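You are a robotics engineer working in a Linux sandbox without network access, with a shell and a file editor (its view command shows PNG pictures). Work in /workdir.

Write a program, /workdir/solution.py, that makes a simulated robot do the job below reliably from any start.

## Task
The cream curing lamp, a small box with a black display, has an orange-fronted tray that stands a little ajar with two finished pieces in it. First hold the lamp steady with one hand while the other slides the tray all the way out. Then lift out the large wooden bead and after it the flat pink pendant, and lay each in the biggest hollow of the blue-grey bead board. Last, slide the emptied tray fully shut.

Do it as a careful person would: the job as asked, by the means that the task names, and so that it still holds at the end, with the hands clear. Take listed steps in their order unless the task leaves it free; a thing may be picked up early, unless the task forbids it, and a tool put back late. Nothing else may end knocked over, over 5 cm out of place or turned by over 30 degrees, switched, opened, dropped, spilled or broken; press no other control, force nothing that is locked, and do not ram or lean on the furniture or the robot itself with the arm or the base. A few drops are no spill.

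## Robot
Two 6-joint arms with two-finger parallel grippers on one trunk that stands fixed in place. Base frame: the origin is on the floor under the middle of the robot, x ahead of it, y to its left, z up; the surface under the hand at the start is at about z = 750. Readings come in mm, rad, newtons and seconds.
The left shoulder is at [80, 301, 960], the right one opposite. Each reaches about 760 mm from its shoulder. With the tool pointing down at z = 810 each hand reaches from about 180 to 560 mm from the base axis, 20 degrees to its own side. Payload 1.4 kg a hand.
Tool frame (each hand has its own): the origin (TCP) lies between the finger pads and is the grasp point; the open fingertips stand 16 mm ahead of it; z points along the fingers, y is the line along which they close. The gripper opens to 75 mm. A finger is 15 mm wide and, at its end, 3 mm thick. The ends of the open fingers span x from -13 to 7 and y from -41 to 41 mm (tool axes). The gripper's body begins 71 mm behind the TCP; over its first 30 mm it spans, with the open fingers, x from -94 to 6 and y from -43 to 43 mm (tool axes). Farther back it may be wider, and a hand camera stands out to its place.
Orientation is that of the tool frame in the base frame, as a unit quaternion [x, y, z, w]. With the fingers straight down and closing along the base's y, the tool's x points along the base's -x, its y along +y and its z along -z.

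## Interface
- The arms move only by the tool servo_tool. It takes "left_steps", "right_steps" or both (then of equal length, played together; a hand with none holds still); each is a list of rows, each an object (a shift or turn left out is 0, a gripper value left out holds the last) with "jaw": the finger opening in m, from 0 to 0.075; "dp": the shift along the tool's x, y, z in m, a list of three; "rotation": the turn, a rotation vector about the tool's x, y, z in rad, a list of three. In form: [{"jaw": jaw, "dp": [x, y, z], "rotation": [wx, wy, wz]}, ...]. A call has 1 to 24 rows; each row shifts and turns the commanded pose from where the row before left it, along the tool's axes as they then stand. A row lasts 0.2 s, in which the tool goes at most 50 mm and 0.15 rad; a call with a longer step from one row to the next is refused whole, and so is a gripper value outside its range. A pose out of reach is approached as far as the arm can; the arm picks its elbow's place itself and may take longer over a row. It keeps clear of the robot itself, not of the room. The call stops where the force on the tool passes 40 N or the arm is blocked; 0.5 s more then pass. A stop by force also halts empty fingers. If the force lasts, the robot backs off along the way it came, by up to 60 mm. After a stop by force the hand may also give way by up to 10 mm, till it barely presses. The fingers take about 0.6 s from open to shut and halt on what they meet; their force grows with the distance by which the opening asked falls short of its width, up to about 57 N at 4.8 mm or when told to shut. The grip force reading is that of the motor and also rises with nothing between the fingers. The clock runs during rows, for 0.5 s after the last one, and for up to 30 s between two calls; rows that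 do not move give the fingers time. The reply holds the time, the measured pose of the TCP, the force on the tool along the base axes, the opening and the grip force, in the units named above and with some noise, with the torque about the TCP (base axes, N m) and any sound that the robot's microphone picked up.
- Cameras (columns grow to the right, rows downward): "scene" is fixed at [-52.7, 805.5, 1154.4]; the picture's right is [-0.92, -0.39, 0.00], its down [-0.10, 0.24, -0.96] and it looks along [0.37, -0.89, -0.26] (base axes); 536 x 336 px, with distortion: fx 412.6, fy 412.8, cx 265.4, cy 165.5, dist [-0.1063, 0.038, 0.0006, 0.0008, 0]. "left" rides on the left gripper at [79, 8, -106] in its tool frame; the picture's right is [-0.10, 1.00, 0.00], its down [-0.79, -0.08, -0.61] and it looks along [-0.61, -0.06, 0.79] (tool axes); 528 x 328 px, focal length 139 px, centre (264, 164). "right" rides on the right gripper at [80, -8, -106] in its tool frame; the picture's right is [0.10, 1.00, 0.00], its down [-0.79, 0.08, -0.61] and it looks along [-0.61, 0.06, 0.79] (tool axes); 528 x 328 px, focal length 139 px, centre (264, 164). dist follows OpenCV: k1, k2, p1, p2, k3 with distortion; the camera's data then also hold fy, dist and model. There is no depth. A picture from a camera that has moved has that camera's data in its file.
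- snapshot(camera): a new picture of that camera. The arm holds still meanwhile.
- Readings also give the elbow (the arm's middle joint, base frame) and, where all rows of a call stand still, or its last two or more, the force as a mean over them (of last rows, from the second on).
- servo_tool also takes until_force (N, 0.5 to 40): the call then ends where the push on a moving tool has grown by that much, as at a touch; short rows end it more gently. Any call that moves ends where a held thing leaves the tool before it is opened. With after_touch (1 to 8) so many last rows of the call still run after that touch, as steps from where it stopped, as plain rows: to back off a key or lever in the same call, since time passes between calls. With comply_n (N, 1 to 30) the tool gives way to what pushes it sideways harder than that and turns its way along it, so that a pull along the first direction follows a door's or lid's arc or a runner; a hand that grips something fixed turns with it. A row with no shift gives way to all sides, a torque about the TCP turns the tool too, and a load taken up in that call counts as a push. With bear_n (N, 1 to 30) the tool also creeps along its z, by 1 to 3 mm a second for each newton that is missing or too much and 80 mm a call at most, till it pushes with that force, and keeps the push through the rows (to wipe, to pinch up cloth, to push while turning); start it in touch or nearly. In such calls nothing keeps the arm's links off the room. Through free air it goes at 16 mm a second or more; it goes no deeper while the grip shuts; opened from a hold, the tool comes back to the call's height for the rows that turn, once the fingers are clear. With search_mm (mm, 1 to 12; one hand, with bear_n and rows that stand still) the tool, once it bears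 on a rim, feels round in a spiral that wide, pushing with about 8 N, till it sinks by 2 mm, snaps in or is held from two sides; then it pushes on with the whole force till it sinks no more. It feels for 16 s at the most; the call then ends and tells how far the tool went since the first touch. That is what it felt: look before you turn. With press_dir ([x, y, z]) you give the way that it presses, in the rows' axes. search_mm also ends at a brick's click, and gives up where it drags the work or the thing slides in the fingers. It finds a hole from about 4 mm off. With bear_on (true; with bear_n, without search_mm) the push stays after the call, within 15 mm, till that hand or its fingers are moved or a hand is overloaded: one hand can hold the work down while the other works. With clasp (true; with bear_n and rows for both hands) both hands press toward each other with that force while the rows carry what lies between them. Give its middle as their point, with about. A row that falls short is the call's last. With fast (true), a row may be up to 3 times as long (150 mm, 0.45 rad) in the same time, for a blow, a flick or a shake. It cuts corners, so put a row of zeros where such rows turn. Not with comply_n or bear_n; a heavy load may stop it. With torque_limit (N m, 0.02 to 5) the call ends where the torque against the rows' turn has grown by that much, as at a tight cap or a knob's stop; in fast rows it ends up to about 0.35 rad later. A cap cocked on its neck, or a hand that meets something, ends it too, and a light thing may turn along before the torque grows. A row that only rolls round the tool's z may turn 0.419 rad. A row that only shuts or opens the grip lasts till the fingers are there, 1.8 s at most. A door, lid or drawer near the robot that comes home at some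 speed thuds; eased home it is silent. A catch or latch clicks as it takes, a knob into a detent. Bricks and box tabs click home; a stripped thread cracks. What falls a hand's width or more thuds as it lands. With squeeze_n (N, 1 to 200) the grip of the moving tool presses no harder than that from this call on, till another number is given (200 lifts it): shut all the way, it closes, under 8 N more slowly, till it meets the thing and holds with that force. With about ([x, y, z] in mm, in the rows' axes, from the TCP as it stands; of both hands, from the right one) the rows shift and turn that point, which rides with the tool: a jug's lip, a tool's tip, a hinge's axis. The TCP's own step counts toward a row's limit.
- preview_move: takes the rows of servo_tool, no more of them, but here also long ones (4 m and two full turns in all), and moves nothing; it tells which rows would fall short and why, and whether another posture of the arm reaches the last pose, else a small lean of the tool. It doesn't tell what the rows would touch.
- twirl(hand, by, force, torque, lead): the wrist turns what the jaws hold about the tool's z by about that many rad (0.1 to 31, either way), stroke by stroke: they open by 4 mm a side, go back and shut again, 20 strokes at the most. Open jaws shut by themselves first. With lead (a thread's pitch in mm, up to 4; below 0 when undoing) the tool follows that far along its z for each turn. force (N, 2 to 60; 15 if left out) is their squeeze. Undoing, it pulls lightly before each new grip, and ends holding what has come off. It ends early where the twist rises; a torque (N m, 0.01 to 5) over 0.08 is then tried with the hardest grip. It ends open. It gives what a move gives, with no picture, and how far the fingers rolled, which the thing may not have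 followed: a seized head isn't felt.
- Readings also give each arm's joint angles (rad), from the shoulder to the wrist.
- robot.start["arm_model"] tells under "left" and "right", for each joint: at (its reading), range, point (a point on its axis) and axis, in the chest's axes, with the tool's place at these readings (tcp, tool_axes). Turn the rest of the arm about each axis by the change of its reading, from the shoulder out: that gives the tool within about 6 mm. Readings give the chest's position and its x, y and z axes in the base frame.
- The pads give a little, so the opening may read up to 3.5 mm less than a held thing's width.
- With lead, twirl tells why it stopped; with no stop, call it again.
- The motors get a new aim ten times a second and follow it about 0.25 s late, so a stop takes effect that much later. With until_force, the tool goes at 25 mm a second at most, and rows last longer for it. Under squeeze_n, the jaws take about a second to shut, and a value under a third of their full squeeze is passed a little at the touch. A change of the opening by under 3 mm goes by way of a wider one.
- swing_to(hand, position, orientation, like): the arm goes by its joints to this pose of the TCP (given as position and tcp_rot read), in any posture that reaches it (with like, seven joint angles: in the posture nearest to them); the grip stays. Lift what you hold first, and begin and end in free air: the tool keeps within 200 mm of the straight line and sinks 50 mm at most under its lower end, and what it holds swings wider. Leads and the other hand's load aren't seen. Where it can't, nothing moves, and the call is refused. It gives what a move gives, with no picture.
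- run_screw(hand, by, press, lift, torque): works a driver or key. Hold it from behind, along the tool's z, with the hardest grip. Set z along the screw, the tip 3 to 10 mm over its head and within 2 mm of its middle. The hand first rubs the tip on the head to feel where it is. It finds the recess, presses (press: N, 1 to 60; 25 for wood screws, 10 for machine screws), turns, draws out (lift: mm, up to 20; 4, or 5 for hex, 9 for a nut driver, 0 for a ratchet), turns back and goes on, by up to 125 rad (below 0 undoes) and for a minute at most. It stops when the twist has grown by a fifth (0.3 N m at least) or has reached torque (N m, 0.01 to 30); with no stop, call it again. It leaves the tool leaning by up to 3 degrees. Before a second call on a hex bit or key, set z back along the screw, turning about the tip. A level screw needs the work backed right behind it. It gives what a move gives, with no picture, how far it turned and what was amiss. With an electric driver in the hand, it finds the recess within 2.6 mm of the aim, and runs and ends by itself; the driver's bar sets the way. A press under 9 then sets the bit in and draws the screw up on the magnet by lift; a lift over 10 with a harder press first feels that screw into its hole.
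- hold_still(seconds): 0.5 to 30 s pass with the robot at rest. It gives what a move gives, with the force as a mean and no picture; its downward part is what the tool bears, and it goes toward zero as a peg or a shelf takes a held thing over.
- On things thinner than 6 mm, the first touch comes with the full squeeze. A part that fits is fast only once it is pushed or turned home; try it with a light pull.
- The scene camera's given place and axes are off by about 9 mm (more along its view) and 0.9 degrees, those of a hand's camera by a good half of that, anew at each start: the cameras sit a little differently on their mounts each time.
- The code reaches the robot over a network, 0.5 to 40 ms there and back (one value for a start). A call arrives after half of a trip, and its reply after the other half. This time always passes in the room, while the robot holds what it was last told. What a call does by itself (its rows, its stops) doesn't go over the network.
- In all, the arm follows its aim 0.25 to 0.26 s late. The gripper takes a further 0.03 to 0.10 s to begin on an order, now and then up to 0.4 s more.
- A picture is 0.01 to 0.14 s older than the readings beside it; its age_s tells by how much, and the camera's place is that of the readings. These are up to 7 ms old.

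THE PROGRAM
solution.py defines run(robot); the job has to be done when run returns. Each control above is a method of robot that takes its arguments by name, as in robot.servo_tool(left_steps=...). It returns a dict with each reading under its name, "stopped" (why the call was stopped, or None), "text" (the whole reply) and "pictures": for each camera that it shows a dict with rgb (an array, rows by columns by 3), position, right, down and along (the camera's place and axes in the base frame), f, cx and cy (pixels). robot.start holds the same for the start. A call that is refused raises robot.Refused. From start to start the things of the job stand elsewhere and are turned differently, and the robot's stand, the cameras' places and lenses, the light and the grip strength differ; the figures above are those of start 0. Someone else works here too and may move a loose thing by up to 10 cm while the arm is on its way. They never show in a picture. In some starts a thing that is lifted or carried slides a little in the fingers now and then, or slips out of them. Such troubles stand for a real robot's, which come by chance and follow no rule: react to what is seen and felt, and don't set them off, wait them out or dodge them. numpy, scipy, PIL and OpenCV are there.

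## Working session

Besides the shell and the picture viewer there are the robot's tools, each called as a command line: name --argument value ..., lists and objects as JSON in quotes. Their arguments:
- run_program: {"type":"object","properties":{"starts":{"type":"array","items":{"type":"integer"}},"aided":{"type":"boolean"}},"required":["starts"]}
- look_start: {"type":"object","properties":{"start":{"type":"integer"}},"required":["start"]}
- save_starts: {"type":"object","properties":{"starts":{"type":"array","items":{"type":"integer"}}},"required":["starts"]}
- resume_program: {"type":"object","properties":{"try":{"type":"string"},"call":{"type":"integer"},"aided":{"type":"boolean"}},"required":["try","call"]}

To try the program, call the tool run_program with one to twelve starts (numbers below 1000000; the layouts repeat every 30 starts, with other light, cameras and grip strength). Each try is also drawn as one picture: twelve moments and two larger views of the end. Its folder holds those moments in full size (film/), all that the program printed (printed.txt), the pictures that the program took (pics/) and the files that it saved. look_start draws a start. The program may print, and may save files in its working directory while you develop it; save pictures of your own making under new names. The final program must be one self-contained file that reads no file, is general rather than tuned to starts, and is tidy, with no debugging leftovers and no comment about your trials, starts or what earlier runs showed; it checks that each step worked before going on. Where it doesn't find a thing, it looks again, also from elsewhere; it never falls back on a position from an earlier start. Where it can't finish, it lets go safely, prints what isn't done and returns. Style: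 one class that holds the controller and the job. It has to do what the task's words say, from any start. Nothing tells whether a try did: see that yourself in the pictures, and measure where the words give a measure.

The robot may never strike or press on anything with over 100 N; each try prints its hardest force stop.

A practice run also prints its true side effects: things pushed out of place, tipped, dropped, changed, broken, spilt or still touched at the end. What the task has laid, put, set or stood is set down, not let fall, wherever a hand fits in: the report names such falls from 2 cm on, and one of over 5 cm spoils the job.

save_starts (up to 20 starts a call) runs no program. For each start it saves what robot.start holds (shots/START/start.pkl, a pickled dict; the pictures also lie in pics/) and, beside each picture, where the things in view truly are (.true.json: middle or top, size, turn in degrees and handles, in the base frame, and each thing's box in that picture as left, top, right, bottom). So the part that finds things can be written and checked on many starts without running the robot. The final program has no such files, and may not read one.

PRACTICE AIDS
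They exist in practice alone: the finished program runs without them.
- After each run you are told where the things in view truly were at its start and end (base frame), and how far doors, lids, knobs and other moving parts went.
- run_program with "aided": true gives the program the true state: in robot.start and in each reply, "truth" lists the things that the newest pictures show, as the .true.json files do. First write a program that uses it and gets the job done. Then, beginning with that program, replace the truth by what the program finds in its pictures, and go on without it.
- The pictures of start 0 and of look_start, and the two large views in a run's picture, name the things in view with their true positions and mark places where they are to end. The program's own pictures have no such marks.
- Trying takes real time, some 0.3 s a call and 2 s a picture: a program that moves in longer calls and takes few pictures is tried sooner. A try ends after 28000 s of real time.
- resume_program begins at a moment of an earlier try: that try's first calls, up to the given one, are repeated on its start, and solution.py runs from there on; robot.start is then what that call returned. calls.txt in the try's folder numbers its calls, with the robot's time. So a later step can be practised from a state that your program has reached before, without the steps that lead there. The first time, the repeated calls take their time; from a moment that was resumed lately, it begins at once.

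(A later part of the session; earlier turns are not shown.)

```bash
cd /workdir && cat src/d_est.py src/e_move.py
```

```text
class TrayJob:
    """The two-arm controller and the job."""

    def __init__(self, robot):
        self.robot = robot
        self.readings = {}  #DEV
        self.joints, self.jaws = {}, {}
        self.read(robot.start)
        self.arms = {hand: arm_model(robot.start, hand) for hand in HANDS}
        self.rng = np.random.default_rng(0)
        self.state = np.zeros(42)
        self.covariance = np.zeros((42, 42))
        self.mounts = {}
        for camera, picture in robot.start["pictures"].items():
            spread = np.r_[6, 6, 10, [0.8 * DEG] * 3] if camera == "scene" else np.r_[4, 4, 7, [0.4 * DEG] * 3]
            self.covariance[STATE[camera], STATE[camera]] = np.diag(spread ** 2)
            self.mounts[camera] = camera_pose(picture)
        for hand, arm in self.arms.items():
            self.mounts[hand] = np.linalg.solve(forward(arm, self.joints[hand])[0], self.mounts[hand])
            self.covariance[STATE[hand + " joints"], STATE[hand + " joints"]] = joint_errors(arm, self.joints[hand])
        self.found = set()
        self.travel = 0.0
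        self.first_pictures = robot.start["pictures"]
        self.hints = {"lamp": [], "board": []}
        self.command = dict.fromkeys(HANDS)
        self.sides = {hand: np.zeros(6) for hand in HANDS}
        self.margin = 18.0
        self.jams = 0
        self.pieces = {}
        self.laid = set()
        self.held = None

    # ------------------------------------------------------------ readings

    def call(self, name, **arguments):
        reply = getattr(self.robot, name)(**arguments)
        self.read(reply)
        return reply

    def read(self, reply):
        self.readings.update(reply)  #DEV
        for hand in HANDS:
            if hand + "_joint angles" in reply:
                self.joints[hand] = np.array(reply[hand + "_joint angles"])[JOINTS]
                self.jaws[hand] = reply[hand + "_gripper_width"]

    def offsets(self, hand):
        return self.state[STATE[hand + " joints"]]

    def angles(self, hand):
        """The true joint angles, as far as they are known."""
        return self.joints[hand] + self.offsets(hand)

    def tool(self, hand):
        return forward(self.arms[hand], self.angles(hand))[0]

    def frame(self, thing):
        return pose(z=TABLE) if thing == "table" else pose(*self.state[STATE[thing]])

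    # ------------------------------------------------------------ seeing

    def eye(self, view, state=None):
        """The pose of the camera that took a view."""
        state = self.state if state is None else state
        mount = self.mounts[view.camera] @ pose(*state[STATE[view.camera]])
        if view.camera == "scene":
            return mount
        return forward(self.arms[view.camera], view.joints + state[STATE[view.camera + " joints"]])[0] @ mount

    def snapshot(self, camera):
        picture = self.call("snapshot", camera=camera)["pictures"][camera]
        if camera in HANDS:
            # The arm may have crept on since its last readings; the picture tells where to.
            tool = camera_pose(picture) @ np.linalg.inv(self.mounts[camera])
            self.joints[camera] = inverse(self.arms[camera], tool, self.joints[camera])[0]
        return self.make_view(camera, picture)

    def make_view(self, camera, picture):
        """Prepare a picture: calibrate on the open fingers in it, and mask what the arms hide."""
        view = SimpleNamespace(camera=camera, picture=picture, channels=channels(picture["rgb"]),
                               joints=self.joints.get(camera))
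        if camera in HANDS and self.jaws[camera] > 70:
            self.see_fingers(view)
        eye = self.eye(view)
        free = np.pad(np.ones(np.array(picture["rgb"].shape[:2]) - 6, np.float32), 3)
        rows, columns = np.indices(free.shape)
        rays = np.dstack([columns - picture["cx"], rows - picture["cy"], 0 * rows + picture["f"]])
        free[behind_box(carry(eye, 20 * rays), eye[:3, 3], BEAM + [[-10], [10]])] = 0.0
        for hand, arm in self.arms.items():
            for finger in finger_points(self.jaws[hand]):
                points = local(eye, carry(self.tool(hand), finger))
                if points[:, 2].min() > 15:
                    hull = cv2.convexHull(project(picture, points).round().astype(np.int32))
                    cv2.fillConvexPoly(free, hull, 0.0)
                    cv2.polylines(free, [hull], True, 0.0, 4 if hand == camera else 10)
            centres, radii = arm_spheres(arm, self.angles(hand))
            for centre, radius in zip(local(eye, centres), radii):
                if centre[2] > max(1.3 * radius, 0.4 * np.linalg.norm(centre)):
                    middle = project(picture, centre).round().astype(int).tolist()
                    cv2.circle(free, middle, round(radius * picture["f"] / centre[2]), 0.0, -1)
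        view.free = free
        return view

    def see_fingers(self, view):
        """Correct a hand camera's mount by where the open fingers show."""
        def predict(state):
            return np.linalg.inv(self.mounts[view.camera] @ pose(*state[STATE[view.camera]]))

        frame, outline = predict(self.state), finger_outline(self.jaws[view.camera])
        if view.camera not in self.found:
            shifts = np.mgrid[-15:16:1.5, -15:16:1.5, -24:25:3].reshape(3, -1).T
            normals = edge_profiles(view, frame, "dark", outline[0][1], np.zeros(1))[1]
            pixels = project(view.picture, carry(frame, outline[0][1][:, :3]) + shifts[:, None])
            dark = cv2.GaussianBlur(np.maximum(view.channels["dark"], -0.65), (0, 0), 1)
            contrast = (sample(dark, pixels + 1.5 * normals) - sample(dark, pixels - 1.5 * normals)).mean(1)
            frame = pose(*shifts[contrast.argmax()]) @ frame
        fit = fit_outline(view, frame, lambda eye, fine: outline, (3, 2, 1.5, 1), (8, 1.5 * DEG), masked=False)
        if fit.quality > 0.65:
            self.fuse(view, predict, fit)
            self.found.add(view.camera)

    def innovation(self, view, predict, fit, state):
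        """How far the state's prediction lies from a fit, the derivative of that, and its noise."""
        residual = twist_between(fit.frame, predict(state))
        rows = np.array([twist_between(fit.frame, predict(state + step)) - residual for step in 1e-4 * np.eye(42)]).T / 1e-4
        wobble = rows[:, STATE[view.camera]] * np.r_[0.5, 0.5, 0.004 * np.linalg.norm(fit.frame[:3, 3]), [0.15 * DEG] * 3]
        return residual, rows, fit.covariance + wobble @ wobble.T

    def fuse(self, view, predict, fit):
        """One update of the iterated Kalman filter."""
        state = self.state
        for _ in range(3):
            residual, rows, noise = self.innovation(view, predict, fit, state)
            gain = self.covariance @ rows.T @ np.linalg.inv(rows @ self.covariance @ rows.T + noise)
            state = self.state - gain @ (residual + rows @ (self.state - state))
        keep = np.eye(42) - gain @ rows
        self.state, self.covariance = state, keep @ self.covariance @ keep.T + gain @ noise @ gain.T

    def fit_thing(self, view, thing, frame):
        """Fit the lamp or the board from a first guess of its pose in the camera's axes."""
        spread = (12, 2.5 * DEG)
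        if thing == "lamp":
            fit = fit_outline(view, frame, lamp_outline, (5, 3, 2, 1.5), spread)
            if fit.quality > 0.4:
                fit = fit_outline(view, fit.frame, lamp_outline, (2, 1.5, 1), spread, rough_travel(view, fit.frame))
        else:
            fit = fit_outline(view, frame, board_outline, (7, 5, 4, 3, 2, 1.5, 1), spread)
        fit.likeness = likeness(view, fit.frame, thing)
        quality, support, alike = (0.55, 40, 0.75) if thing == "lamp" else (0.7, 60, 0.35)
        eye = local(fit.frame @ pose(z=TOPS[thing]), (0, 0, 0))
        fit.grazing = eye[2] < 0.3 * np.linalg.norm(eye)
        fit.sure = fit.quality > quality and fit.support > support and fit.likeness > alike and not fit.grazing
        return fit

    def observe(self, view, thing, search=True):
        """Look for the lamp or the board in a view, first where it was; the fit, or None."""
        def predict(state):
            return np.linalg.solve(self.eye(view, state), pose(*state[part]))

        def surprise(fit):
            residual, rows, noise = self.innovation(view, predict, fit, self.state)
            return residual @ np.linalg.solve(rows @ self.covariance @ rows.T + noise, residual)

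        part, known, fit = STATE[thing], thing in self.found, None
        drift = np.diag(np.r_[0.3, 0.3, 0.1, 0.1 * DEG, 0.03 * DEG, 0.03 * DEG] ** 2)
        self.fits = []  #DEV
        if known:
            self.covariance[part, part] += drift
            fit = self.fit_thing(view, thing, predict(self.state))
            self.fits = [fit]  #DEV
            fit.d2 = surprise(fit)  #DEV
            if not (fit.sure or fit.quality > 0.7 and fit.support > 22 and not fit.grazing) or surprise(fit) > 25:
                # The play of the joints may have turned the camera by some degrees.
                turns = pose(pitch=[0.07, -0.07, 0, 0], roll=[0, 0, 0.07, -0.07]) if fit.expected > 35 else []
                fits = [fit] + [self.fit_thing(view, thing, turn @ predict(self.state)) for turn in turns]
                fit = max((fit for fit in fits if fit.sure or fit.quality > 0.8 and fit.support > 35 and not fit.grazing),
                          key=lambda fit: fit.support, default=None)
                if fit: fit.d2 = surprise(fit); self.fits.append(fit)  #DEV
        if fit is None and search:
            top = TOPS[thing]
            centre, radius = (self.state[part][:2], 140.0) if known else ((430.0, 0.0), 480.0)
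            plane = np.linalg.solve(self.eye(view), pose(*centre, TABLE + top))
            fits = [self.fit_thing(view, thing, plane @ match @ pose(z=-top))
                    for match in match_pattern(view, plane, thing, radius, 4)]
            self.fits += fits  #DEV
            for f in fits: f.d2 = surprise(f) if known else 0  #DEV
            self.hints[thing] += [(fit.support * fit.likeness, carry(self.eye(view), fit.frame[:3, 3])) for fit in fits]
            fit = max((fit for fit in fits if fit.sure), key=lambda fit: fit.support * fit.likeness, default=None)
        self.note(view, thing, fit)  #DEV
        if fit is None:
            return None
        if known and surprise(fit) > 25:
            # Allow for that play, and for a nudge of the thing; what is still a surprise has been moved.
            self.covariance[part, part] += 100 * drift
            if view.camera in HANDS:
                joints = STATE[view.camera + " joints"]
                self.covariance[joints, joints] += 0.2 * joint_errors(self.arms[view.camera], view.joints)
        if not known or surprise(fit) > 25:
            seen = self.eye(view) @ fit.frame
            self.state[part] = *seen[:2, 3], TABLE, np.arctan2(seen[1, 0], seen[0, 0]), 0, 0
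            self.covariance[part, :] = self.covariance[:, part] = 0
            lift, tilt = (1.5, 1.5 * DEG) if thing == "lamp" else (0.5, 0.2 * DEG)
            self.covariance[part, part] = np.diag(np.r_[60, 60, lift, 0.3, tilt, tilt] ** 2)
        self.fuse(view, predict, fit)
        self.found.add(thing)
        self.hints[thing].clear()
        if fit.travel is not None:
            self.travel = fit.travel
        return fit

    def resting_place(self, eye, point, name):
        """Where a piece lies that is seen from the eye toward a point: on the lamp, the tray, the board or the table."""
        levels = [("lamp top", "lamp", LAMP_TOP, [(-66, 66, -51, 51)]),
                  ("tray", "lamp", TRAY_FLOOR, [(PAN[0, 0], PAN[1, 0], PAN[0, 1] - self.travel, PAN[0, 1])]),
                  ("big hollow", "board", HOLLOW_FLOOR, [BIG_HOLLOW]), ("small hollow", "board", HOLLOW_FLOOR, SMALL_HOLLOWS),
                  ("board top", "board", BOARD_TOP - 3 * (name == "bead"), [BOARD]), ("table", "table", 0.0, None)]
        for on, thing, height, areas in levels:
            a, b = local(self.frame(thing), [eye, point])
            x, y, _ = a + (b - a) * (height + PIECES[name].middle - a[2]) / (b[2] - a[2])
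            if areas is None or any(within(area, x, y) for area in areas):
                return resting(on, thing, x, y, height)

    def where(self, place):
        return carry(self.frame(place.thing), place.at)

    def veiled(self, view, name, place):
        """Whether the orange front, which lends its colour to all behind it, covers some of a piece at that place."""
        disc = self.where(place) + circle(0, 0, 0.6 * PIECES[name].radius, PIECES[name].middle, 8)[:, :3]
        lamp = self.frame("lamp")
        return behind_box(local(lamp, disc), local(lamp, self.eye(view)[:3, 3]), slid(PANEL, self.travel) + [[-1], [1]]).any()

    def table_room(self, view, middle, radius, spared=0.0):
        """A function for how far points lie, seen from above, from the clutter that a view shows round a spot."""
        room = bare_table(view, np.linalg.solve(self.eye(view), pose(*middle)), radius, 2.5, spared)
        return lambda points: map_coordinates(room, np.moveaxis((points - middle + radius)[..., 1::-1] / 2.5, -1, 0), order=1)

    def see_piece(self, view, name, near, radius):
        """The place of the piece that a view shows closest to a point, or None."""
        eye, places = self.eye(view), []
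        plane = pose(*near) @ pose(z=PIECES[name].middle)

        def plane_at(place):
            return np.linalg.solve(eye, self.frame(place.thing) @ pose(*place.at) @ pose(z=PIECES[name].middle))

        for spot in colour_spots(view, np.linalg.solve(eye, plane), name, radius)[:40]:
            middle = measure_piece(view, plane_at(self.resting_place(eye[:3, 3], carry(plane, spot), name)), name)
            if middle is not None:
                place = self.resting_place(eye[:3, 3], carry(eye, middle), name)
                places += [place] * (not self.veiled(view, name, place))
        place = min(places, key=lambda place: np.linalg.norm(self.where(place) - near), default=None)
        if place and name == "pendant":
            place.loop = loop_heading(view, plane_at(place) @ pose(z=-2))
        self.note3(view, name, place, places, near, radius)  #DEV
        return place

    def note(self, view, thing, fit): pass  #DEV
    def note3(self, *a): pass  #DEV

    # ------------------------------------------------------------ moving

    def follow(self, hand, path, jaw=None, lead=1.0):
        """Run through joint angles, leading each joint by that share of the lag that its friction causes."""
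        arm, q = self.arms[hand], self.joints[hand]
        if self.command[hand] is None:
            self.take_command(hand)
        drag, sag = joint_lags(arm, q)
        side = self.sides[hand]
        extra = np.clip(self.command[hand] - q - sag - side * drag, -drag, drag)
        aim, rows = forward(arm, self.command[hand])[0], []
        for target in np.asarray(path) - self.offsets(hand):
            drag, sag = joint_lags(arm, target)
            turned = np.clip(side + 4 * (target - q) / drag, -1, 1)
            extra = extra * np.exp(-np.abs(target - q) / (15 * DEG) - 0.35 * np.abs(turned - side))
            side, q = turned * lead, target
            lag = sag + side * drag + extra * lead
            goal = forward(arm, q + lag)[0]
            step = twist_between(aim, goal)
            for left in range(int(max(np.linalg.norm(step[:3]) / 48, np.linalg.norm(step[3:]) / 0.145)) + 1, 0, -1):
                step = twist_between(aim, goal) / left
                rows.append({"dp": (step[:3] / 1000).tolist(), "rotation": step[3:].tolist()})
                aim = aim @ from_twist(step)
        before = self.joints[hand], self.command[hand], self.sides[hand]  #DEV
        if jaw is not None and not self.holds(hand):
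            rows[0]["jaw"] = jaw / 1000
        self.command[hand] = None
        for first in range(0, len(rows), 24):
            reply = self.call("servo_tool", **{hand + "_steps": rows[first:first + 24]})
            if reply["stopped"]:
                raise RuntimeError(f"the {hand} hand was stopped: {reply['stopped']}")
            if "out of reach" in reply["text"]:
                self.margin += 0.0 if "other arm" in reply["text"] else 8.0
                if np.linalg.norm(self.miss(hand, forward(arm, path[-1])[0])) > 15:
                    raise RuntimeError(f"the {hand} arm could not follow its way")
                return
        self.command[hand], self.sides[hand] = q + lag, side
        self.note4(hand, before, np.asarray(path) - self.offsets(hand), lead < 1)  #DEV

    def take_command(self, hand):
        """Set the arm's commanded pose, unknown at the start and after a stop, to a known one."""
        q = self.joints[hand]
        here = forward(self.arms[hand], q)[0]
        try:
            self.call("swing_to", hand=hand, position=here[:3, 3].tolist(), like=np.insert(q, 2, 0.0).tolist(),
                      orientation=Rotation.from_matrix(here[:3, :3]).as_quat().tolist())
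        except self.robot.Refused as refusal:
            print(f"The {hand} arm goes on from its measured pose: {refusal}")
        self.command[hand], self.sides[hand] = q, np.zeros(6)

    def relax(self, hand):
        """Lead the joints by less than their friction, so that the hand stays where it is and presses on nothing."""
        self.follow(hand, [self.angles(hand)], lead=0.4)

    def holds(self, hand):
        return self.held is not None and self.held.hand == hand

    def miss(self, hand, goal):
        """The way from the fingertips to where the goal has them."""
        return carry(goal, TIP) - carry(self.tool(hand), TIP)

    def move(self, hand, goal, step=20.0, tolerance=None, jaw=None):
        """Go straight to a pose in rows of the given length; then correct till it is met within the tolerance."""
        for _ in range(6 if tolerance else 1):
            here = self.tool(hand)
            way = twist_between(here, goal)
            shares = eased(max(np.linalg.norm(way[:3]) / step, np.linalg.norm(way[3:]) / 0.1))
            poses = np.array([here @ from_twist(way * share) for share in shares])
            path, short = inverse(self.arms[hand], poses, np.tile(self.angles(hand), (len(poses), 1)), 0.03)
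            if short.max() > 5:
                raise RuntimeError(f"the {hand} hand cannot reach its goal")
            self.follow(hand, path, jaw)
            jaw = None
            if tolerance and np.linalg.norm(self.miss(hand, goal)) < tolerance:
                break
        if tolerance and np.linalg.norm(self.miss(hand, goal)) > tolerance + 5:
            self.command[hand] = None
            raise RuntimeError(f"the {hand} hand does not settle at its goal")

    def rise(self, hand):
        """Lift the hand to the transit height: straight up, or drawing in if the arm is too short for that."""
        here, arm = self.tool(hand), self.arms[hand]
        if carry(here, TIP)[2] < TRANSIT - 8:
            goals = pose(*np.outer(arm.base - here[:2, 3], [0, 0.03, 0.06, 0.1])) @ raised(here)
            short = inverse(arm, goals, np.tile(self.angles(hand), (len(goals), 1)), 0.03)[1]
            self.move(hand, goals[np.argmax(short < 2)], 12)

    def go(self, hand, goal, jaw=None):
        """Go by the joints to a pose at transit height or above, on a way that bends round the other arm."""
        def path(bend, shares):
            return start + (end - start) * shares[:, None] + bend[..., None, :] * np.sin(np.pi * shares)[:, None]

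        def cost(*bend):
            bend = np.stack(bend, -1)
            q = path(bend, np.linspace(0, 1, 16)[1:-1])
            spheres = arm_spheres(arm, q)
            lowest = np.minimum((spheres[0][..., 2] - spheres[1]).min(-1), carry(forward(arm, q)[0], TIP)[..., 2])
            total = crowding(sphere_gap(spheres, other), 45) + crowding(self.frame_gap(hand, q), self.margin)
            total += crowding(lowest - TRANSIT + 30, 25) + crowding(np.minimum(q - arm.limits[0], arm.limits[1] - q).min(-1), 0.04)
            return (total.mean(-1) + total.max(-1)) / 2 + (bend ** 2).sum(-1)

        self.rise(hand)
        arm, start = self.arms[hand], self.angles(hand)
        end, short = inverse(arm, goal, margin=0.05)
        if short > 5:
            raise RuntimeError(f"the {hand} hand cannot reach its goal")
        other, bend = arm_spheres(self.arms[OTHER[hand]], self.angles(OTHER[hand])), np.zeros(6)
        total = cost(*bend)
        if total > 0.3:
            widest = np.array([0.5, 0.7, 0.7, 0.4, 0.01, 0.8])
            other_bend, other_total = self.search(cost, -widest, widest, 300)
            self.say('bend', hand, total, other_total, other_bend)  #DEV
            if other_total < total:
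                bend, total = other_bend, other_total
        if total > COST_LIMIT:
            raise RuntimeError(f"the {hand} hand has no free way to its goal")
        q = path(bend, np.linspace(0, 1, 40))
        lengths = (np.linalg.norm(np.diff(points, axis=0), axis=1).sum() for points in (forward(arm, q)[0][:, :3, 3] / 40, q / 0.13))
        self.follow(hand, path(bend, eased(max(lengths) + 1)), jaw)
        if np.linalg.norm(self.miss(hand, goal)) > 25:
            self.command[hand] = None
            raise RuntimeError(f"the {hand} hand fell short of its goal")

    def park(self, hand):
        """Tuck the hand in at its own side, high above the table."""
        x, y = self.arms[hand].base
        goal = tool_pose(x + 190, y + 120 * np.sign(y), TABLE + 230, 0.56 * np.sign(y), 0.15)
        if np.linalg.norm(self.miss(hand, goal)) > 20:
            self.go(hand, goal, jaw=75)

    def grip(self, hand, jaw, **options):
        self.call("servo_tool", **{hand + "_steps": [{"jaw": min(jaw, 75) / 1000}]}, **options)

    # ------------------------------------------------------------ planning

    def search(self, cost, low, high, count=800):
        """The parameters between low and high that cost least, and their cost."""
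        low, high = np.array(low, float), np.array(high, float)
        trials = self.rng.uniform(low, high, (count, len(low)))
        costs = cost(*trials.T)
        for spread in (0.15, 0.1, 0.06, 0.04, 0.02):
            best = np.argsort(costs)[:12]
            more = np.repeat(trials[best], 12, 0)
            more = np.clip(more + spread * (high - low) * self.rng.normal(size=more.shape), low, high)
            trials, costs = np.r_[trials[best], more], np.r_[costs[best], cost(*more.T)]
        return trials[costs.argmin()], costs.min()

    def frame_gap(self, hand, q):
        """How far the hand stays outside the room that the robot keeps round its beam, post and shoulder."""
        arm = self.arms[hand]
        tool = forward(arm, q)[0]
        centres, radii = carry(tool, HAND_SPHERES[:, :3]), HAND_SPHERES[:, 3]
        shoulder = np.hypot(np.linalg.norm(centres[..., :2] - arm.base, axis=-1), np.maximum(centres[..., 2] - 1000, 0))
        body = np.min([box_distance(centres, BEAM) - 10, box_distance(centres, POST) - 10, shoulder - 48], 0) - radii
        fingers = box_distance(carry(tool, finger_points(75, 6).reshape(-1, 3)), BEAM) - 8
        return np.minimum(body.min(-1), fingers.min(-1))

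    def lamp_gap(self, points, radii, travel):
        """Least distance of spheres from the lamp's body, and from the tray's front."""
        points = local(self.frame("lamp"), points)
        front = np.minimum(box_distance(points, slid(PANEL, travel)), box_distance(points, slid(KNOB, travel), 5))
        return (box_distance(points, LAMP_BODY, 6) - radii).min(-1), (front - radii).min(-1)

    def strain(self, hand, goal, travel=None, other=None):
        """Cost of tool poses for reach and for the room round the hand's body and camera."""
        q, short = inverse(self.arms[hand], goal, margin=0.09)
        spheres = arm_spheres(self.arms[hand], q)
        cost = np.where(short > 0.5, COST_LIMIT + short, 0) + 5 * np.maximum(0.9 - q[..., 2], 0) ** 2
        cost += crowding(self.frame_gap(hand, q), self.margin)
        cost += 0.3 * crowding((spheres[0][..., 2] - spheres[1]).min(-1) - TABLE, 70)
        if travel is not None:
            cost += crowding(np.minimum(*self.lamp_gap(*spheres, travel)), 12)
        if other is not None:
            cost += crowding(sphere_gap(spheres, other) + 15, 80)
        return cost

    def hidden(self, point, eyes):
        """Whether the beam, the lamp or the tray's front hides a point from the eyes."""
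        hidden = behind_box(point, eyes, BEAM)
        if "lamp" in self.found:
            point, eyes = local(self.frame("lamp"), point), local(self.frame("lamp"), eyes)
            for box in (LAMP_BODY, slid(PANEL, self.travel)):
                grown = box + [[-12, -12, 0], [12, 12, 0]]
                hidden |= behind_box(point, eyes, grown if box_distance(point, grown) > 0 else box - [0, 0, 1])
        return hidden

    def blindness(self, hand, tools, points):
        """Cost of tool poses for each of the points that the hand's camera would not show."""
        eyes = tools @ self.mounts[hand]
        total = 0.0
        for point in points:
            right, down, ahead = np.einsum("...i,...ij->j...", point - eyes[..., :3, 3], eyes[..., :3, :3])
            off = np.maximum(np.abs(np.arctan2(down, ahead) - SIGHT) - 0.3, np.abs(np.arctan2(right, ahead)) - 0.9)
            total += np.maximum(np.clip(off / 0.12, 0, 1), self.hidden(point, eyes[..., :3, 3]))
        return total / len(points)

    def look_at(self, hands, points, distance, avoid=()):
        """Take a picture of some points from about that distance, from as steeply above as one of the hands can."""
        def goal(x, y, z, yaw, lean):
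            return tool_pose(middle[0] + x, middle[1] + y, z, yaw, lean)

        def cost(*v):
            tool = goal(*v)
            eye = tool @ self.mounts[hand]
            ray = middle - eye[:, :3, 3]
            right, down, ahead = np.einsum("ni,nij->jn", ray, eye[:, :3, :3])
            length = np.linalg.norm(ray, axis=1)
            total = 25 * (np.arctan2(down, ahead) - SIGHT) ** 2 + 6 * np.arctan2(right, ahead) ** 2
            total += 12 * np.log(length / distance) ** 2 + 3 * np.arccos(-ray[:, 2] / length) ** 2
            total += 0.1 * (3 - np.einsum("nij,ij->n", tool[:, :3, :3], self.tool(hand)[:3, :3]))
            for earlier in avoid:
                total += 4 * np.exp(-((eye[:, :3, 3] - earlier) ** 2).sum(1) / 90 ** 2)
            return total + 6 * self.blindness(hand, tool, points) + self.strain(hand, tool)

        middle = np.mean(points, 0)
        options = {}
        for hand in hands:
            best, total = self.search(cost, (-260, -260, TRANSIT, -np.pi, -0.15), (200, 260, TABLE + 300, np.pi, 0.6))
            options[hand] = total + 0.003 * np.linalg.norm(self.miss(hand, goal(*best))), goal(*best)
        hand = min(options, key=lambda hand: options[hand][0])
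        self.park(OTHER[hand])
        self.go(hand, options[hand][1], jaw=75)
        return self.snapshot(hand)
```

```bash
cd /workdir && cat src/f_tray.py
```

```text
    # ------------------------------------------------------------ finding the lamp and the board

    def free_hands(self):
        return [hand for hand in HANDS if not self.holds(hand)]

    def survey(self, thing):
        """Search the table for the lamp or the board, first where a picture hinted at it."""
        spots = [(430, 100), (450, -160), (300, -350), (560, 180), (560, -20), (300, 330), (500, -380), (300, 0)]
        spots.sort(key=lambda spot: spot[1] * (1 if thing == "board" else -1))
        eyes = []
        for spot in spots + spots[:4]:
            if thing in self.found:
                return
            score, hint = max(self.hints[thing], key=lambda hint: hint[0], default=(0, None))
            self.hints[thing].clear()
            point = hint if score > 8 and len(eyes) % 3 < 2 else np.array([*spot, TABLE])
            view = self.look_at(self.free_hands(), [point], 340, eyes)
            eyes.append(self.eye(view)[:3, 3])
            self.observe(view, thing)
        if thing not in self.found:
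            raise RuntimeError(f"the {thing} was not found")

    def inspect(self, thing, hands=None):
        """Measure the board, or the lamp and its tray, from close by; look from elsewhere if need be; the last view."""
        eyes = []
        for distance in (215, 280, 340, 240):
            self.survey(thing)
            front = [(x, PANEL[0, 1] - self.travel - 1, z) for x, z in ((-55, 56), (0, 40), (55, 56))]
            marks = LAMP_MARKS + front if thing == "lamp" else [(0, 15, BOARD_TOP)]
            view = self.look_at(hands or self.free_hands(), carry(self.frame(thing), marks),
                                distance + 40 * (thing == "board"), eyes)
            eyes.append(self.eye(view)[:3, 3])
            fit = self.observe(view, thing)
            if fit and fit.sure and (thing == "board" or fit.travel is not None or hands):
                return view
            if not fit and len(eyes) == 3:
                self.found.discard(thing)
        raise RuntimeError(f"the {thing} was not seen clearly")

    def find_things(self):
        views = [self.make_view(camera, picture) for camera, picture in self.first_pictures.items()]
        self.first_pictures = {}
        for thing in ("lamp", "board"):
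            for view in views:
                self.observe(view, thing)
        self.inspect("board")
        # Both hands work at the lamp, so both cameras have to have seen it.
        for hand in ("right", "left"):
            self.inspect("lamp", [hand])
        return True

    def stays(self, thing, hand):
        """Check by a new picture that the lamp or the board still stands where the plan has it."""
        marks = np.array([[-60, 0, 0], [60, 0, 0]])
        before = carry(self.frame(thing), marks)
        if not any(self.observe(self.snapshot(camera), thing) for camera in (hand, "scene", OTHER[hand])):
            raise RuntimeError(f"the {thing} is not to be seen where it was")
        if np.linalg.norm(carry(self.frame(thing), marks) - before, axis=1).max() > 15:
            raise RuntimeError(f"the {thing} is no longer where it was")

    # ------------------------------------------------------------ the tray

    def hook_poses(self, v, travel):
        """Poses in which one finger dips in behind the tray's front, and has drawn it all the way out."""
        x, gap, yaw, lean, tilt, swing = v
        point = (TIP[0], np.sign(np.cos(yaw)) * HOOK_JAW / 2, TIP[2])
        point = np.broadcast_arrays(*point)
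        inside = tool_pose(x, PANEL[1, 1] - travel + gap, 47, yaw, lean, tilt, point)
        outside = tool_pose(x, PANEL[1, 1] - TRAY_STROKE, 47, yaw, lean, tilt + swing, point)
        # A tilted finger meets the front's top edge before its tip does.
        outside[..., 1, 3] += np.maximum(0, 10 * outside[..., 1, 2] / -outside[..., 2, 2])
        return self.frame("lamp") @ inside, self.frame("lamp") @ outside

    def plan_opening(self):
        """Choose the hand that pulls, its hook, and where and how the other presses on the lamp."""
        lamp, travel, plans = self.frame("lamp"), self.travel, []
        fingers = finger_points(HOOK_JAW).reshape(-1, 3)

        def hook_cost(*v):
            inside, outside = self.hook_poses(v, travel)
            cost = 0.5 * (v[0] / 40) ** 2 + 4 * (v[2] - heading) ** 2 + 2 * v[3] ** 2 + 6 * v[4] ** 2 + 3 * v[5] ** 2
            gap = np.min([self.lamp_gap(carry(pose(z=up) @ inside, fingers), 0, travel) for up in (0, 8, 25)], (0, 1))
            cost += crowding(gap, 5) + 0.1 * crowding(gap, 8)
            return cost + np.max([self.strain(puller, inside, travel), self.strain(puller, outside, TRAY_STROKE),
                                  *(self.strain(puller, raised(end)) for end in (inside, outside))], 0)

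        def hold_cost(x, y, yaw, lean, tilt):
            hold = lamp @ tool_pose(x, y, LAMP_TOP + TIP_RADIUS, yaw, lean, tilt)
            cost = (x ** 2 + (y - 20) ** 2) / 50 ** 2 + 5 * slant(hold) ** 2
            cost += crowding(np.hypot(x - START_KEY[0], y - START_KEY[1]) - 20, 20)
            return cost + np.maximum(self.strain(OTHER[puller], hold, travel, swept),
                                     self.strain(OTHER[puller], raised(hold, TRANSIT + 10), None, swept))

        for puller in HANDS:
            for heading in (0, np.pi):
                hook, cost = self.search(hook_cost, (-42, 2, heading - 0.4, -0.2, -0.3, -0.3),
                                         (42, max(min(travel - 4, 14), 3), heading + 0.4, 0.55, 0.3, 0.3))
                if cost < COST_LIMIT:
                    ends = np.array(self.hook_poses(hook, travel))
                    q = inverse(self.arms[puller], np.r_[ends, raised(ends)])[0]
                    centres, radii = arm_spheres(self.arms[puller], q)
                    swept = centres.reshape(-1, 3), np.tile(radii, 4)
                    hold, more = self.search(hold_cost, (-58, -8, -np.pi, -0.3, -0.55), (58, 43, np.pi, 0.6, 0.55))
                    plans.append(SimpleNamespace(cost=cost + more, puller=puller, holder=OTHER[puller], hook=hook,
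                                                 hold=tool_pose(*hold[:2], LAMP_TOP + TIP_RADIUS, *hold[2:])))
        if not plans:
            raise RuntimeError("the tray is out of reach")
        return min(plans, key=lambda plan: plan.cost)

    def hold_lamp(self, hand, hold):
        """Press the shut fingertips on the lamp's top."""
        self.go(hand, raised(self.frame("lamp") @ hold, TRANSIT + 10), jaw=75)
        self.stays("lamp", hand)
        goal = self.frame("lamp") @ hold
        self.grip(hand, 0)
        self.move(hand, pose(z=14) @ goal, 10, tolerance=3)
        self.move(hand, pose(z=-12) @ goal, 4)
        self.note2('hold', hand, goal)  #DEV
        if abs(self.miss(hand, goal)[2]) > 6:
            raise RuntimeError("the hand does not rest on the lamp")

    def push_on(self, hand, goal, way):
        """Slide the tray to where the goal has the fingers, and aim ever farther beyond till its stop holds them back."""
        self.move(hand, goal, 5)
        for beyond in (6, 9, 12):
            aim = pose(*(way * beyond)) @ goal
            self.move(hand, aim, 2.5)
            self.note2('leaned', hand, goal)  #DEV
            if 2.5 < self.miss(hand, aim) @ way < beyond + 4:
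                break

    def pull_tray(self):
        """Hold the lamp with one hand, and draw the tray out with a finger of the other."""
        plan = self.plan_opening()
        self.say('plan', plan.cost, plan.puller, plan.hook, plan.hold[:3, 3], slant(plan.hold))  #DEV
        hand = plan.puller
        self.park(hand)
        self.hold_lamp(plan.holder, plan.hold)
        self.go(hand, raised(self.hook_poses(plan.hook, self.travel)[0]), jaw=HOOK_JAW)
        self.stays("lamp", hand)
        self.move(hand, pose(z=32) @ self.hook_poses(plan.hook, self.travel)[0], 12)
        self.observe(self.snapshot(hand), "lamp", search=False)
        inside, outside = self.hook_poses(plan.hook, self.travel)
        self.move(hand, pose(z=22) @ inside, 6, tolerance=2)
        self.move(hand, inside, 5)
        self.note2('hook', hand, inside)  #DEV
        if np.linalg.norm(self.miss(hand, inside)) > 7:
            raise RuntimeError("the finger did not get in behind the tray's front")
        way = -self.frame("lamp")[:3, 1]
        under_way = inside @ from_twist(twist_between(inside, outside) * min(0.8, 24 / (TRAY_STROKE - self.travel)))
        self.move(hand, under_way, 4)
        self.note2('under way', hand, under_way)  #DEV
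        if self.miss(hand, under_way) @ way > 10:
            self.relax(hand)
            self.jams += 1
            raise RuntimeError("the tray does not slide")
        self.push_on(hand, outside, way)
        self.travel = TRAY_STROKE
        self.move(hand, pose(*(-6 * way)) @ outside, 3)
        self.rise(hand)
        self.move(plan.holder, pose(z=10) @ self.frame("lamp") @ plan.hold, 4)
        self.rise(plan.holder)
        self.park(plan.holder)

    def open_tray(self):
        """Pull the tray out unless it is seen to be; true in that case."""
        self.inspect("lamp")
        if self.travel > TRAY_STROKE - 2.5:
            return True
        self.pull_tray()
        return False

    def push_pose(self, x, z, yaw, lean, tilt, travel):
        """The shut fingers against the outside of the tray's front, in the lamp's frame."""
        tool = tool_pose(x, 0, z, yaw, lean, tilt)
        points = carry(tool, finger_points(0, 30).reshape(-1, 3))
        before = (points[..., 2] < PANEL[1, 2] + 1) & (np.abs(points[..., 0]) < PANEL[1, 0] + 1)
        tool[..., 1, 3] += PANEL[0, 1] - travel - np.where(before, points[..., 1], -99).max(-1)
        return tool

    def plan_shutting(self):
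        lamp, travel, plans = self.frame("lamp"), self.travel, []
        fingers = finger_points(0, 30).reshape(-1, 3)

        def ends(x, z, yaw, lean, tilt, more_lean, more_tilt):
            return self.push_pose(x, z, yaw, lean + more_lean, tilt + more_tilt, travel), self.push_pose(x, z, yaw, lean, tilt, 0)

        def cost(*v):
            out, shut = ends(*v)
            total = (v[0] / 60) ** 2 + 2 * slant(shut) ** 2 + 3 * (v[5] ** 2 + v[6] ** 2) + ((v[1] - 38) / 15) ** 2
            points = carry(shut, fingers)
            shielded = (points[..., 2] < PANEL[1, 2] + 6) & (np.abs(points[..., 0]) < PANEL[1, 0] + 1)
            total += crowding(np.where(shielded, 99, box_distance(points, LAMP_BODY, 6)).min(1), 7)
            total += ((PANEL[0, 1] - carry(shut, TIP)[:, 1]) / 12) ** 2
            total += 3 * self.blindness(hand, raised(lamp @ pose(y=-14) @ out), carry(lamp, LAMP_MARKS))
            for tool, at in ((out, travel), (shut, 0)):
                total += crowding(box_distance(carry(tool, fingers), slid(KNOB, at)).min(1), 6)
            return total + np.max([self.strain(hand, lamp @ pose(y=-14) @ out, travel), self.strain(hand, lamp @ shut, 0),
                                   *(self.strain(hand, raised(lamp @ pose(y=-14) @ end)) for end in (out, shut))], 0)

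        for hand in HANDS:
            v, total = self.search(cost, (-48, 30, -np.pi, -0.25, -0.45, -0.3, -0.3), (48, 46, np.pi, 0.5, 0.45, 0.3, 0.3))
            plans.append((total, hand, *ends(*v)))
            self.say('shut plan', total, hand, v)  #DEV
        total, *plan = min(plans, key=lambda plan: plan[0])
        if total > COST_LIMIT:
            raise RuntimeError("the tray's front is out of reach")
        return plan

    def push_tray(self):
        """Ease the tray home with the shut fingers."""
        hand, out, shut = self.plan_shutting()
        self.park(OTHER[hand])
        clear = pose(y=-14)
        self.go(hand, raised(self.frame("lamp") @ clear @ out), jaw=75)
        self.stays("lamp", hand)
        lamp = self.frame("lamp")
        self.grip(hand, 0)
        self.move(hand, pose(z=36) @ lamp @ clear @ out, 12, tolerance=4)
        self.move(hand, lamp @ clear @ out, 8)
        self.note2('front', hand, lamp @ clear @ out)  #DEV
        if self.miss(hand, lamp @ clear @ out)[2] < -8:
            raise RuntimeError("the fingers did not get down before the tray's front")
        self.travel = 0.0
        self.push_on(hand, lamp @ shut, lamp[:3, 1])
        self.move(hand, lamp @ clear @ shut, 5)
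        self.rise(hand)

    def shut_tray(self):
        """Push the tray in unless it is seen to be shut; true in that case."""
        self.inspect("lamp")
        if self.travel < 1.5:
            return True
        self.push_tray()
        return False

    def note2(self, *a): pass  #DEV
    def say(self, *a): pass  #DEV
    def note4(self, *a): pass  #DEV
```

```bash
cd /workdir && cat src/g_piece.py src/z_tail.py; cat fake.py
```

```text
    # ------------------------------------------------------------ the pieces

    def in_tray(self):
        return resting("tray", "lamp", 0, -10 - self.travel, TRAY_FLOOR)

    def see_other(self, view, name):
        """Keep track of the piece that is not the named one, which may have shifted on what it lies on."""
        for other in set(PIECES) - {name}:
            last = self.pieces.get(other, self.in_tray())
            place = self.see_piece(view, other, self.where(last), 90)
            if place and place.on == last.on:
                self.pieces[other] = place

    def look_for(self, name, around, distance, radius, eyes):
        """Look at a place from a new side; where the piece lies if it shows within the radius, else None."""
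        view = self.look_at(self.free_hands(), [self.where(around) + [0, 0, 4]], distance, eyes)
        eyes.append(self.eye(view)[:3, 3])
        for thing in ("lamp", "board"):
            self.observe(view, thing, search=thing == around.thing)
        self.see_other(view, name)
        place = self.see_piece(view, name, self.where(around), radius)
        if place and place.on == "table":
            place.room = self.table_room(view, self.where(place), 150, PIECES[name].width + 3)
        return place

    def find_piece(self, name):
        """Look for a piece where it was last, then in the tray and the hollow, then farther and farther round."""
        last, eyes = self.pieces.get(name, self.in_tray()), []
        place = self.look_for(name, last, 200, 70, eyes)
        x, y, _ = self.where(last)
        rings = [(x + out * np.cos(angle), y + out * np.sin(angle)) for out in (150, 320) for angle in np.arange(6) * 60 * DEG]
        for around in [last, self.in_tray(), resting("big hollow", "board", 0, 45, HOLLOW_FLOOR)] + [
                resting("table", "table", x, y, 0) for x, y in rings if 150 < x < 750 and abs(y) < 650]:
            if place is None:
                glimpse = self.look_for(name, around, 270, 200, eyes)
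                place = glimpse and self.look_for(name, glimpse, 200, 25, [])
        if place is None:
            raise RuntimeError(f"the {name} was not found")
        self.pieces[name] = place
        return place

    def grasp(self, place, yaw, lean, lift=0.0):
        """The tool with its fingertips on either side of a place, so far above what the piece rests on."""
        x, y, z = self.where(place)
        return tool_pose(x, y, z + TIP_RADIUS + lift, yaw, lean)

    def finger_room(self, name, place, points):
        """Least distance of finger points from all that stands higher than a place."""
        gaps = [np.full(points.shape[:-2], 99.0)]
        if place.on != "lamp top":
            gaps += self.lamp_gap(points, 0, self.travel)
        if place.on == "tray":
            x, _, z = np.moveaxis(local(self.frame("lamp"), points), -1, 0)
            gaps.append(np.maximum(PAN[1, 0] - 3 - np.abs(x), z - PAN[1, 2]).min(-1))
        if place.on in ("big hollow", "small hollow", "table"):
            points_there = local(self.frame("board"), points)
            inside = [-box_distance(points_there, block(area, -99, 99)) for area in [BIG_HOLLOW, *SMALL_HOLLOWS]]
            gaps.append(np.max([box_distance(points_there, block(BOARD, 0, BOARD_TOP)), *inside], 0).min(-1))
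        for other in set(self.pieces) - {name}:
            centre = self.where(self.pieces[other]) + [0, 0, 4]
            gaps.append(np.linalg.norm(points - centre, axis=-1).min(-1) - PIECES[other].width / 2)
        return np.min(gaps, 0)

    def grasps(self, hand, name, places):
        """The ways for a hand to have a piece between its fingers at the places: the best heading for each lean."""
        found = []
        for place in places:
            point = self.where(place)
            x, y = point[:2] - self.arms[hand].base
            turns = np.arange(-110, 111, 10)[:, None] * DEG
            yaws = np.arctan2(y, x) + turns
            goal = self.grasp(place, yaws, LEANS)
            cost = np.maximum(self.strain(hand, goal, self.travel), self.strain(hand, raised(goal)))
            cost += 1.5 * LEANS ** 2 + 0.2 * turns ** 2
            fingers = carry(goal, finger_points(PIECES[name].width + 16).reshape(-1, 3))
            cost += 0.35 * crowding(np.maximum(self.finger_room(name, place, fingers), -1), 8)
            if place.room:
                cost += 0.3 * crowding(np.maximum(place.room(fingers), fingers[..., 2] - TABLE - 55).min(-1), 25)
            for above in (raised(goal), pose(z=30) @ goal):
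                cost += 0.7 * self.hidden(point + [0, 0, 4], (above @ self.mounts[hand])[..., :3, 3])
            if place.loop is not None:
                loop = self.frame(place.thing)[:3, :2] @ [np.cos(place.loop), np.sin(place.loop)]
                cost += 120 * np.maximum(np.abs(goal[..., :3, 1] @ loop) - 0.7, 0) ** 2
            found += [SimpleNamespace(cost=cost[k, j], hand=hand, place=place, yaw=yaws[k, 0], lean=LEANS[j])
                      for j, k in enumerate(cost.argmin(0))]
        return found

    def is_free(self, name, place, room):
        """Whether the other piece is at least that far from a place."""
        return all(np.linalg.norm(self.where(place) - self.where(self.pieces[other])) > room for other in set(self.pieces) - {name})

    def hollow_places(self, name):
        """Places on the big hollow's floor that leave room for, or are clear of, the other piece."""
        spots = [(-30, 44), (-20, 44), (20, 44), (30, 44), (-38, 32), (38, 56), (38, 32), (-38, 56)]
        places = [resting("big hollow", "board", x, y, HOLLOW_FLOOR) for x, y in spots]
        return [place for place in places if self.is_free(name, place, 35)][:4]

    def relay_places(self):
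        """Bare spots of the table that both hands reach."""
        middle = np.array([420.0, 0.0, TABLE])
        view = self.look_at(self.free_hands(), [middle], 330)
        self.observe(view, "lamp", search=False)
        table_room = self.table_room(view, middle, 300)
        points = middle + np.mgrid[-170:171:10, -170:171:10, 0:1].reshape(3, -1).T
        room = table_room(points)
        for thing, box in (("lamp", LAMP_BODY + [[0, -25 - self.travel, 0], [0, 0, 0]]), ("board", block(BOARD, 0, BOARD_TOP))):
            room = np.minimum(room, box_distance(local(self.frame(thing), points), box))
        reach = np.max([np.linalg.norm(points[:, :2] - arm.base, axis=1) for arm in self.arms.values()], 0)
        score = np.where(room > 32, np.minimum(room, 70) - 0.3 * np.maximum(reach, 490), -np.inf)
        places = []
        while len(places) < 5 and np.isfinite(score.max()):
            best = points[score.argmax()]
            places.append(resting("table", "table", *best[:2], 0))
            places[-1].room = table_room
            score[np.linalg.norm(points - best, axis=1) < 45] = -np.inf
        return places

    def pair(self, picks, lays):
        """The cheapest pick and lay that one hand can join without tilting the piece much; its cost is infinite if none can."""
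        pairs = [SimpleNamespace(cost=pick.cost + lay.cost + 12 * (pick.lean - lay.lean) ** 2, pick=pick, lay=lay)
                 for pick in picks for lay in lays
                 if pick.hand == lay.hand and abs(pick.lean - lay.lean) < 0.35 and max(pick.cost, lay.cost) < COST_LIMIT]
        return min(pairs, key=lambda pair: pair.cost, default=SimpleNamespace(cost=np.inf, pick=None, lay=None))

    def plan_carry(self, name):
        """How to pick a piece up, and the spot of the table for a change of hands if no hand reaches both ends well."""
        picks = [pick for hand in HANDS for pick in self.grasps(hand, name, [self.pieces[name]])]
        lays = [lay for hand in HANDS for lay in self.grasps(hand, name, self.hollow_places(name))]
        direct = self.pair(picks, lays)
        plans = [(direct.cost, direct.pick, [])]
        if direct.pick is None or direct.pick.cost > COST_LIMIT / 2 and self.pieces[name].on == "tray":
            layer = min(lays, key=lambda lay: lay.cost).hand
            for spot in self.relay_places():
                first = self.pair(picks, self.grasps(OTHER[layer], name, [spot]))
                second = self.pair(self.grasps(layer, name, [spot]), lays)
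                room = spot.room(self.where(spot)[None])[0]
                plans.append((first.cost + second.cost + 0.6 * crowding(room, 70), first.pick, [spot]))
                self.say('relay', spot.at, room, first.cost, second.cost)  #DEV
        cost, pick, relay = min(plans, key=lambda plan: plan[0])
        if np.isinf(cost):
            raise RuntimeError(f"no hand can bring the {name} to the hollow")
        self.say('carry', pick.hand, cost, pick.cost, pick.lean, relay and relay[0].at)  #DEV
        return pick, relay

    def aim_anew(self, name, pick):
        """Correct a pick by a new picture of the hand's own camera; true if that shows the piece."""
        view, before = self.snapshot(pick.hand), self.where(pick.place)
        if pick.place.thing != "table":
            self.observe(view, pick.place.thing, search=False)
        place = self.see_piece(view, name, before, 24)
        spots = colour_spots(view, np.linalg.solve(self.eye(view), pose(*before) @ pose(z=PIECES[name].middle)), name, 30)
        hidden = self.hidden(before + [0, 0, 4], self.eye(view)[:3, 3]) or self.veiled(view, name, pick.place)
        if place is None and (hidden or any(np.linalg.norm(spots, axis=1) < 8)):
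            return False
        if place is None or np.linalg.norm(self.where(place) - before) > 14:
            raise RuntimeError(f"the {name} is no longer where it was")
        place.room = pick.place.room
        self.pieces[name] = pick.place = place
        return True

    def lower(self, hand, goal, lift):
        """Come down in shrinking steps to so far above a goal, and rest there without pressing."""
        self.move(hand, pose(z=lift + 6) @ goal, 4)
        for _ in range(3):
            if -self.miss(hand, goal)[2] > lift + 1.0:
                self.move(hand, pose(z=lift) @ goal, 1.5)
                self.note2('lower', hand, goal)  #DEV
        self.relax(hand)

    def pick_up(self, name):
        pick, relay = self.plan_carry(name)
        hand, piece = pick.hand, PIECES[name]
        self.park(OTHER[hand])
        self.go(hand, raised(self.grasp(pick.place, pick.yaw, pick.lean)), jaw=75)
        if not self.aim_anew(name, pick) and pick.place.thing != "table":
            self.stays(pick.place.thing, hand)
        self.move(hand, self.grasp(pick.place, pick.yaw, pick.lean, 36), 12, jaw=piece.width + 16)
        self.aim_anew(name, pick)
        self.move(hand, self.grasp(pick.place, pick.yaw, pick.lean, 20), 6, tolerance=2)
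        goal = self.grasp(pick.place, pick.yaw, pick.lean)
        self.lower(hand, goal, piece.lift)
        self.note2('pick', hand, goal)  #DEV
        self.laid.discard(name)
        self.grip(hand, 0, squeeze_n=SQUEEZE)
        self.note2('gripped', hand, goal)  #DEV
        if not 0.55 * piece.width < self.jaws[hand] < piece.width + 8:
            self.grip(hand, piece.width + 16)
            raise RuntimeError(f"the fingers missed the {name}")
        self.held = SimpleNamespace(name=name, hand=hand, lean=pick.lean, cost=0.0, elsewhere=relay or [pick.place],
                                    lift=np.clip(-self.miss(hand, goal)[2], 0, 6))
        self.move(hand, self.grasp(pick.place, pick.yaw, pick.lean, 20), 5)
        self.rise(hand)
        self.check_hold()

    def check_hold(self):
        """If the fingers have shut on nothing, note that the piece has fallen from where the hand is."""
        held = self.held
        if held and self.jaws[held.hand] < 0.4 * PIECES[held.name].width:
            x, y, _ = carry(self.tool(held.hand), TIP)
            self.pieces[held.name] = self.resting_place([x, y, TABLE + 999], [x, y, TABLE], held.name)
            self.held = None
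            raise RuntimeError(f"the {held.name} slipped out of the fingers")

    def lay_down(self, places):
        """Set the held piece down at one of the places; false if the hand reaches none of them."""
        name, hand = self.held.name, self.held.hand
        lay = self.pair([self.held], self.grasps(hand, name, places)).lay
        if lay is None:
            return False
        self.park(OTHER[hand])
        self.go(hand, raised(self.grasp(lay.place, lay.yaw, lay.lean)))
        if lay.place.thing != "table":
            self.stays(lay.place.thing, hand)
        self.move(hand, self.grasp(lay.place, lay.yaw, lay.lean, 36), 12)
        view = self.snapshot(hand)
        if lay.place.thing != "table" and not self.observe(view, lay.place.thing, search=False):
            self.stays(lay.place.thing, hand)
        self.see_other(view, name)
        if not self.is_free(name, lay.place, 28):
            raise RuntimeError(f"the place for the {name} is taken")
        self.move(hand, self.grasp(lay.place, lay.yaw, lay.lean, 20), 6, tolerance=2.5)
        goal = self.grasp(lay.place, lay.yaw, lay.lean)
        self.lower(hand, goal, self.held.lift)
        self.note2('lay', hand, goal)  #DEV
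        self.check_hold()
        if -self.miss(hand, goal)[2] > self.held.lift + 7:
            raise RuntimeError(f"the {name} has come down on something")
        self.grip(hand, PIECES[name].width + 12)
        self.pieces[name], self.held = lay.place, None
        self.laid.add(name)
        self.move(hand, pose(z=20) @ goal, 6)
        self.rise(hand)
        return True

    def bring(self, name):
        """Take a piece toward the big hollow unless it has been laid there and is seen there; true in that case."""
        if self.held is None:
            place = self.find_piece(name)
            if name in self.laid and place.on == "big hollow" and within(BIG_FLOOR, *place.at[:2], -4):
                return True
            self.pick_up(name)
        else:
            self.see_other(self.inspect("board"), name)
        if not self.lay_down(self.hollow_places(name)) and not self.lay_down(self.held.elsewhere):
            raise RuntimeError(f"there is nowhere to set the {name} down")
        return False

    # ------------------------------------------------------------ the job

    def recover(self):
        """After a trouble, let the arms come to rest and lift both hands clear."""
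        self.call("hold_still", seconds=1.5)
        for action in (self.check_hold, *(lambda hand=hand: self.rise(hand) for hand in HANDS)):
            self.attempt(action)

    def attempt(self, action, *arguments):
        """The action's result, or None after a trouble, which is told."""
        try:
            return action(*arguments)
        except (RuntimeError, self.robot.Refused) as trouble:
            print(f"Trouble: {trouble}.")
            return None

    def achieve(self, tries, step, *arguments):
        """Repeat a step, which looks first and acts if it must, till it finds its aim met."""
        for _ in range(tries):
            met = self.attempt(step, *arguments)
            if met:
                return True
            if met is None:
                self.recover()
            if self.jams > 1:
                break
        return False

    def run(self):
        steps = [("find the lamp and the board", 2, self.find_things), ("slide the tray out", 6, self.open_tray),
                 ("lay the bead in the big hollow", 12, self.bring, "bead"),
                 ("lay the pendant in the big hollow", 12, self.bring, "pendant"), ("shut the tray", 6, self.shut_tray),
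                 *((f"see that the {name} still lies in the big hollow", 6, self.bring, name) for name in PIECES)]
        while steps and self.achieve(*steps[0][1:]):
            steps.pop(0)
        if self.held:
            self.attempt(self.lay_down, self.held.elsewhere)
        for hand in HANDS:
            self.attempt(self.park, hand)
        print("Not done: " + "; ".join(step[0] for step in steps) + "." if steps else "The job is done.")


def run(robot):
    TrayJob(robot).run()
"""kinematic dry run of the whole job with the true places"""
from offline import *
from t5 import setup
class Fake(TrayJob):
    def say(s,*a): s.said.append(a)
    def call(s,name,**k):
        s.calls+=1
        for h in HANDS:
            for w in k.get(h+'_steps',[]):
                if 'jaw' in w: s.jaws[h]=max(w['jaw']*1000,PIECES[s.cur].width-1.5 if 'squeeze_n' in k else 0)
                if 'dp' in w:
                    s.cmd[h]=s.cmd.get(h,forward(s.arms[h],s.joints[h])[0])@from_twist(np.r_[np.array(w['dp'])*1000,w['rotation']])
                    s.joints[h]=inverse(s.arms[h],s.cmd[h],s.joints[h])[0]; s.t+=.2
                    s.gap=min(s.gap,sphere_gap(*(arm_spheres(s.arms[x],s.joints[x]) for x in HANDS))); s.fg=min(s.fg,s.frame_gap(h,s.joints[h]))
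        s.t+=.6
        return {'stopped':None,'text':''}
    def snapshot(s,c): return SimpleNamespace(camera=c,joints=s.joints.get(c))
    def observe(s,view,thing,search=True):
        if view.camera in HANDS and thing=='lamp': s.blind.append(float(s.blindness(view.camera,s.tool(view.camera),carry(s.frame('lamp'),LAMP_MARKS))))
        return SimpleNamespace(sure=True,travel=s.travel)
    def see_piece(s,view,name,near,radius): return s.pieces.get(name)
    def aim_anew(s,name,pick): s.cur=name; return True
    def hold_lamp(s,hand,hold):
        try: TrayJob.hold_lamp(s,hand,hold)
        except RuntimeError as e:
            if 'rest on' not in str(e): raise
            s.move(hand,s.frame('lamp')@hold)
    def find_things(s):
        s.inspect('board')
        for h in('right','left'): s.inspect('lamp',[h])
        return True
    def open_tray(s):
        r=TrayJob.open_tray(s)
        if r: s.pieces={'bead':resting('tray','lamp',-22,-117,14),'pendant':resting('tray','lamp',15,-115,14)}; s.pieces['pendant'].loop=np.pi/2
        return r
    def relay_places(s): return [resting('table','table',x,y,0) for x,y in((360,-60),(430,-50),(420,0))]
job_all.joint_lags=lambda arm,q:(np.full(6,1e-5),np.zeros(6))
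for st in map(int,sys.argv[1:]):
    J,T=setup(st); J.__class__=Fake; J.robot.Refused=KeyError; J.said=[]; J.calls=0; J.cmd={}; J.t=0; J.gap=J.fg=999; J.blind=[]; t=time.time()
    print(st,end=' '); J.run()
    print('   calls',J.calls,'t%.0f cpu%.0f gap %.0f frame %.0f'%(J.t,time.time()-t,J.gap,J.fg),'|',*[' '.join('%.1f'%x if isinstance(x,float) else x[:5] for x in a if isinstance(x,(str,float)))+';' for a in J.said if a[0]!='bend' or a[3]>1.5],'blind',sum(b>.3 for b in J.blind),flush=True)
```

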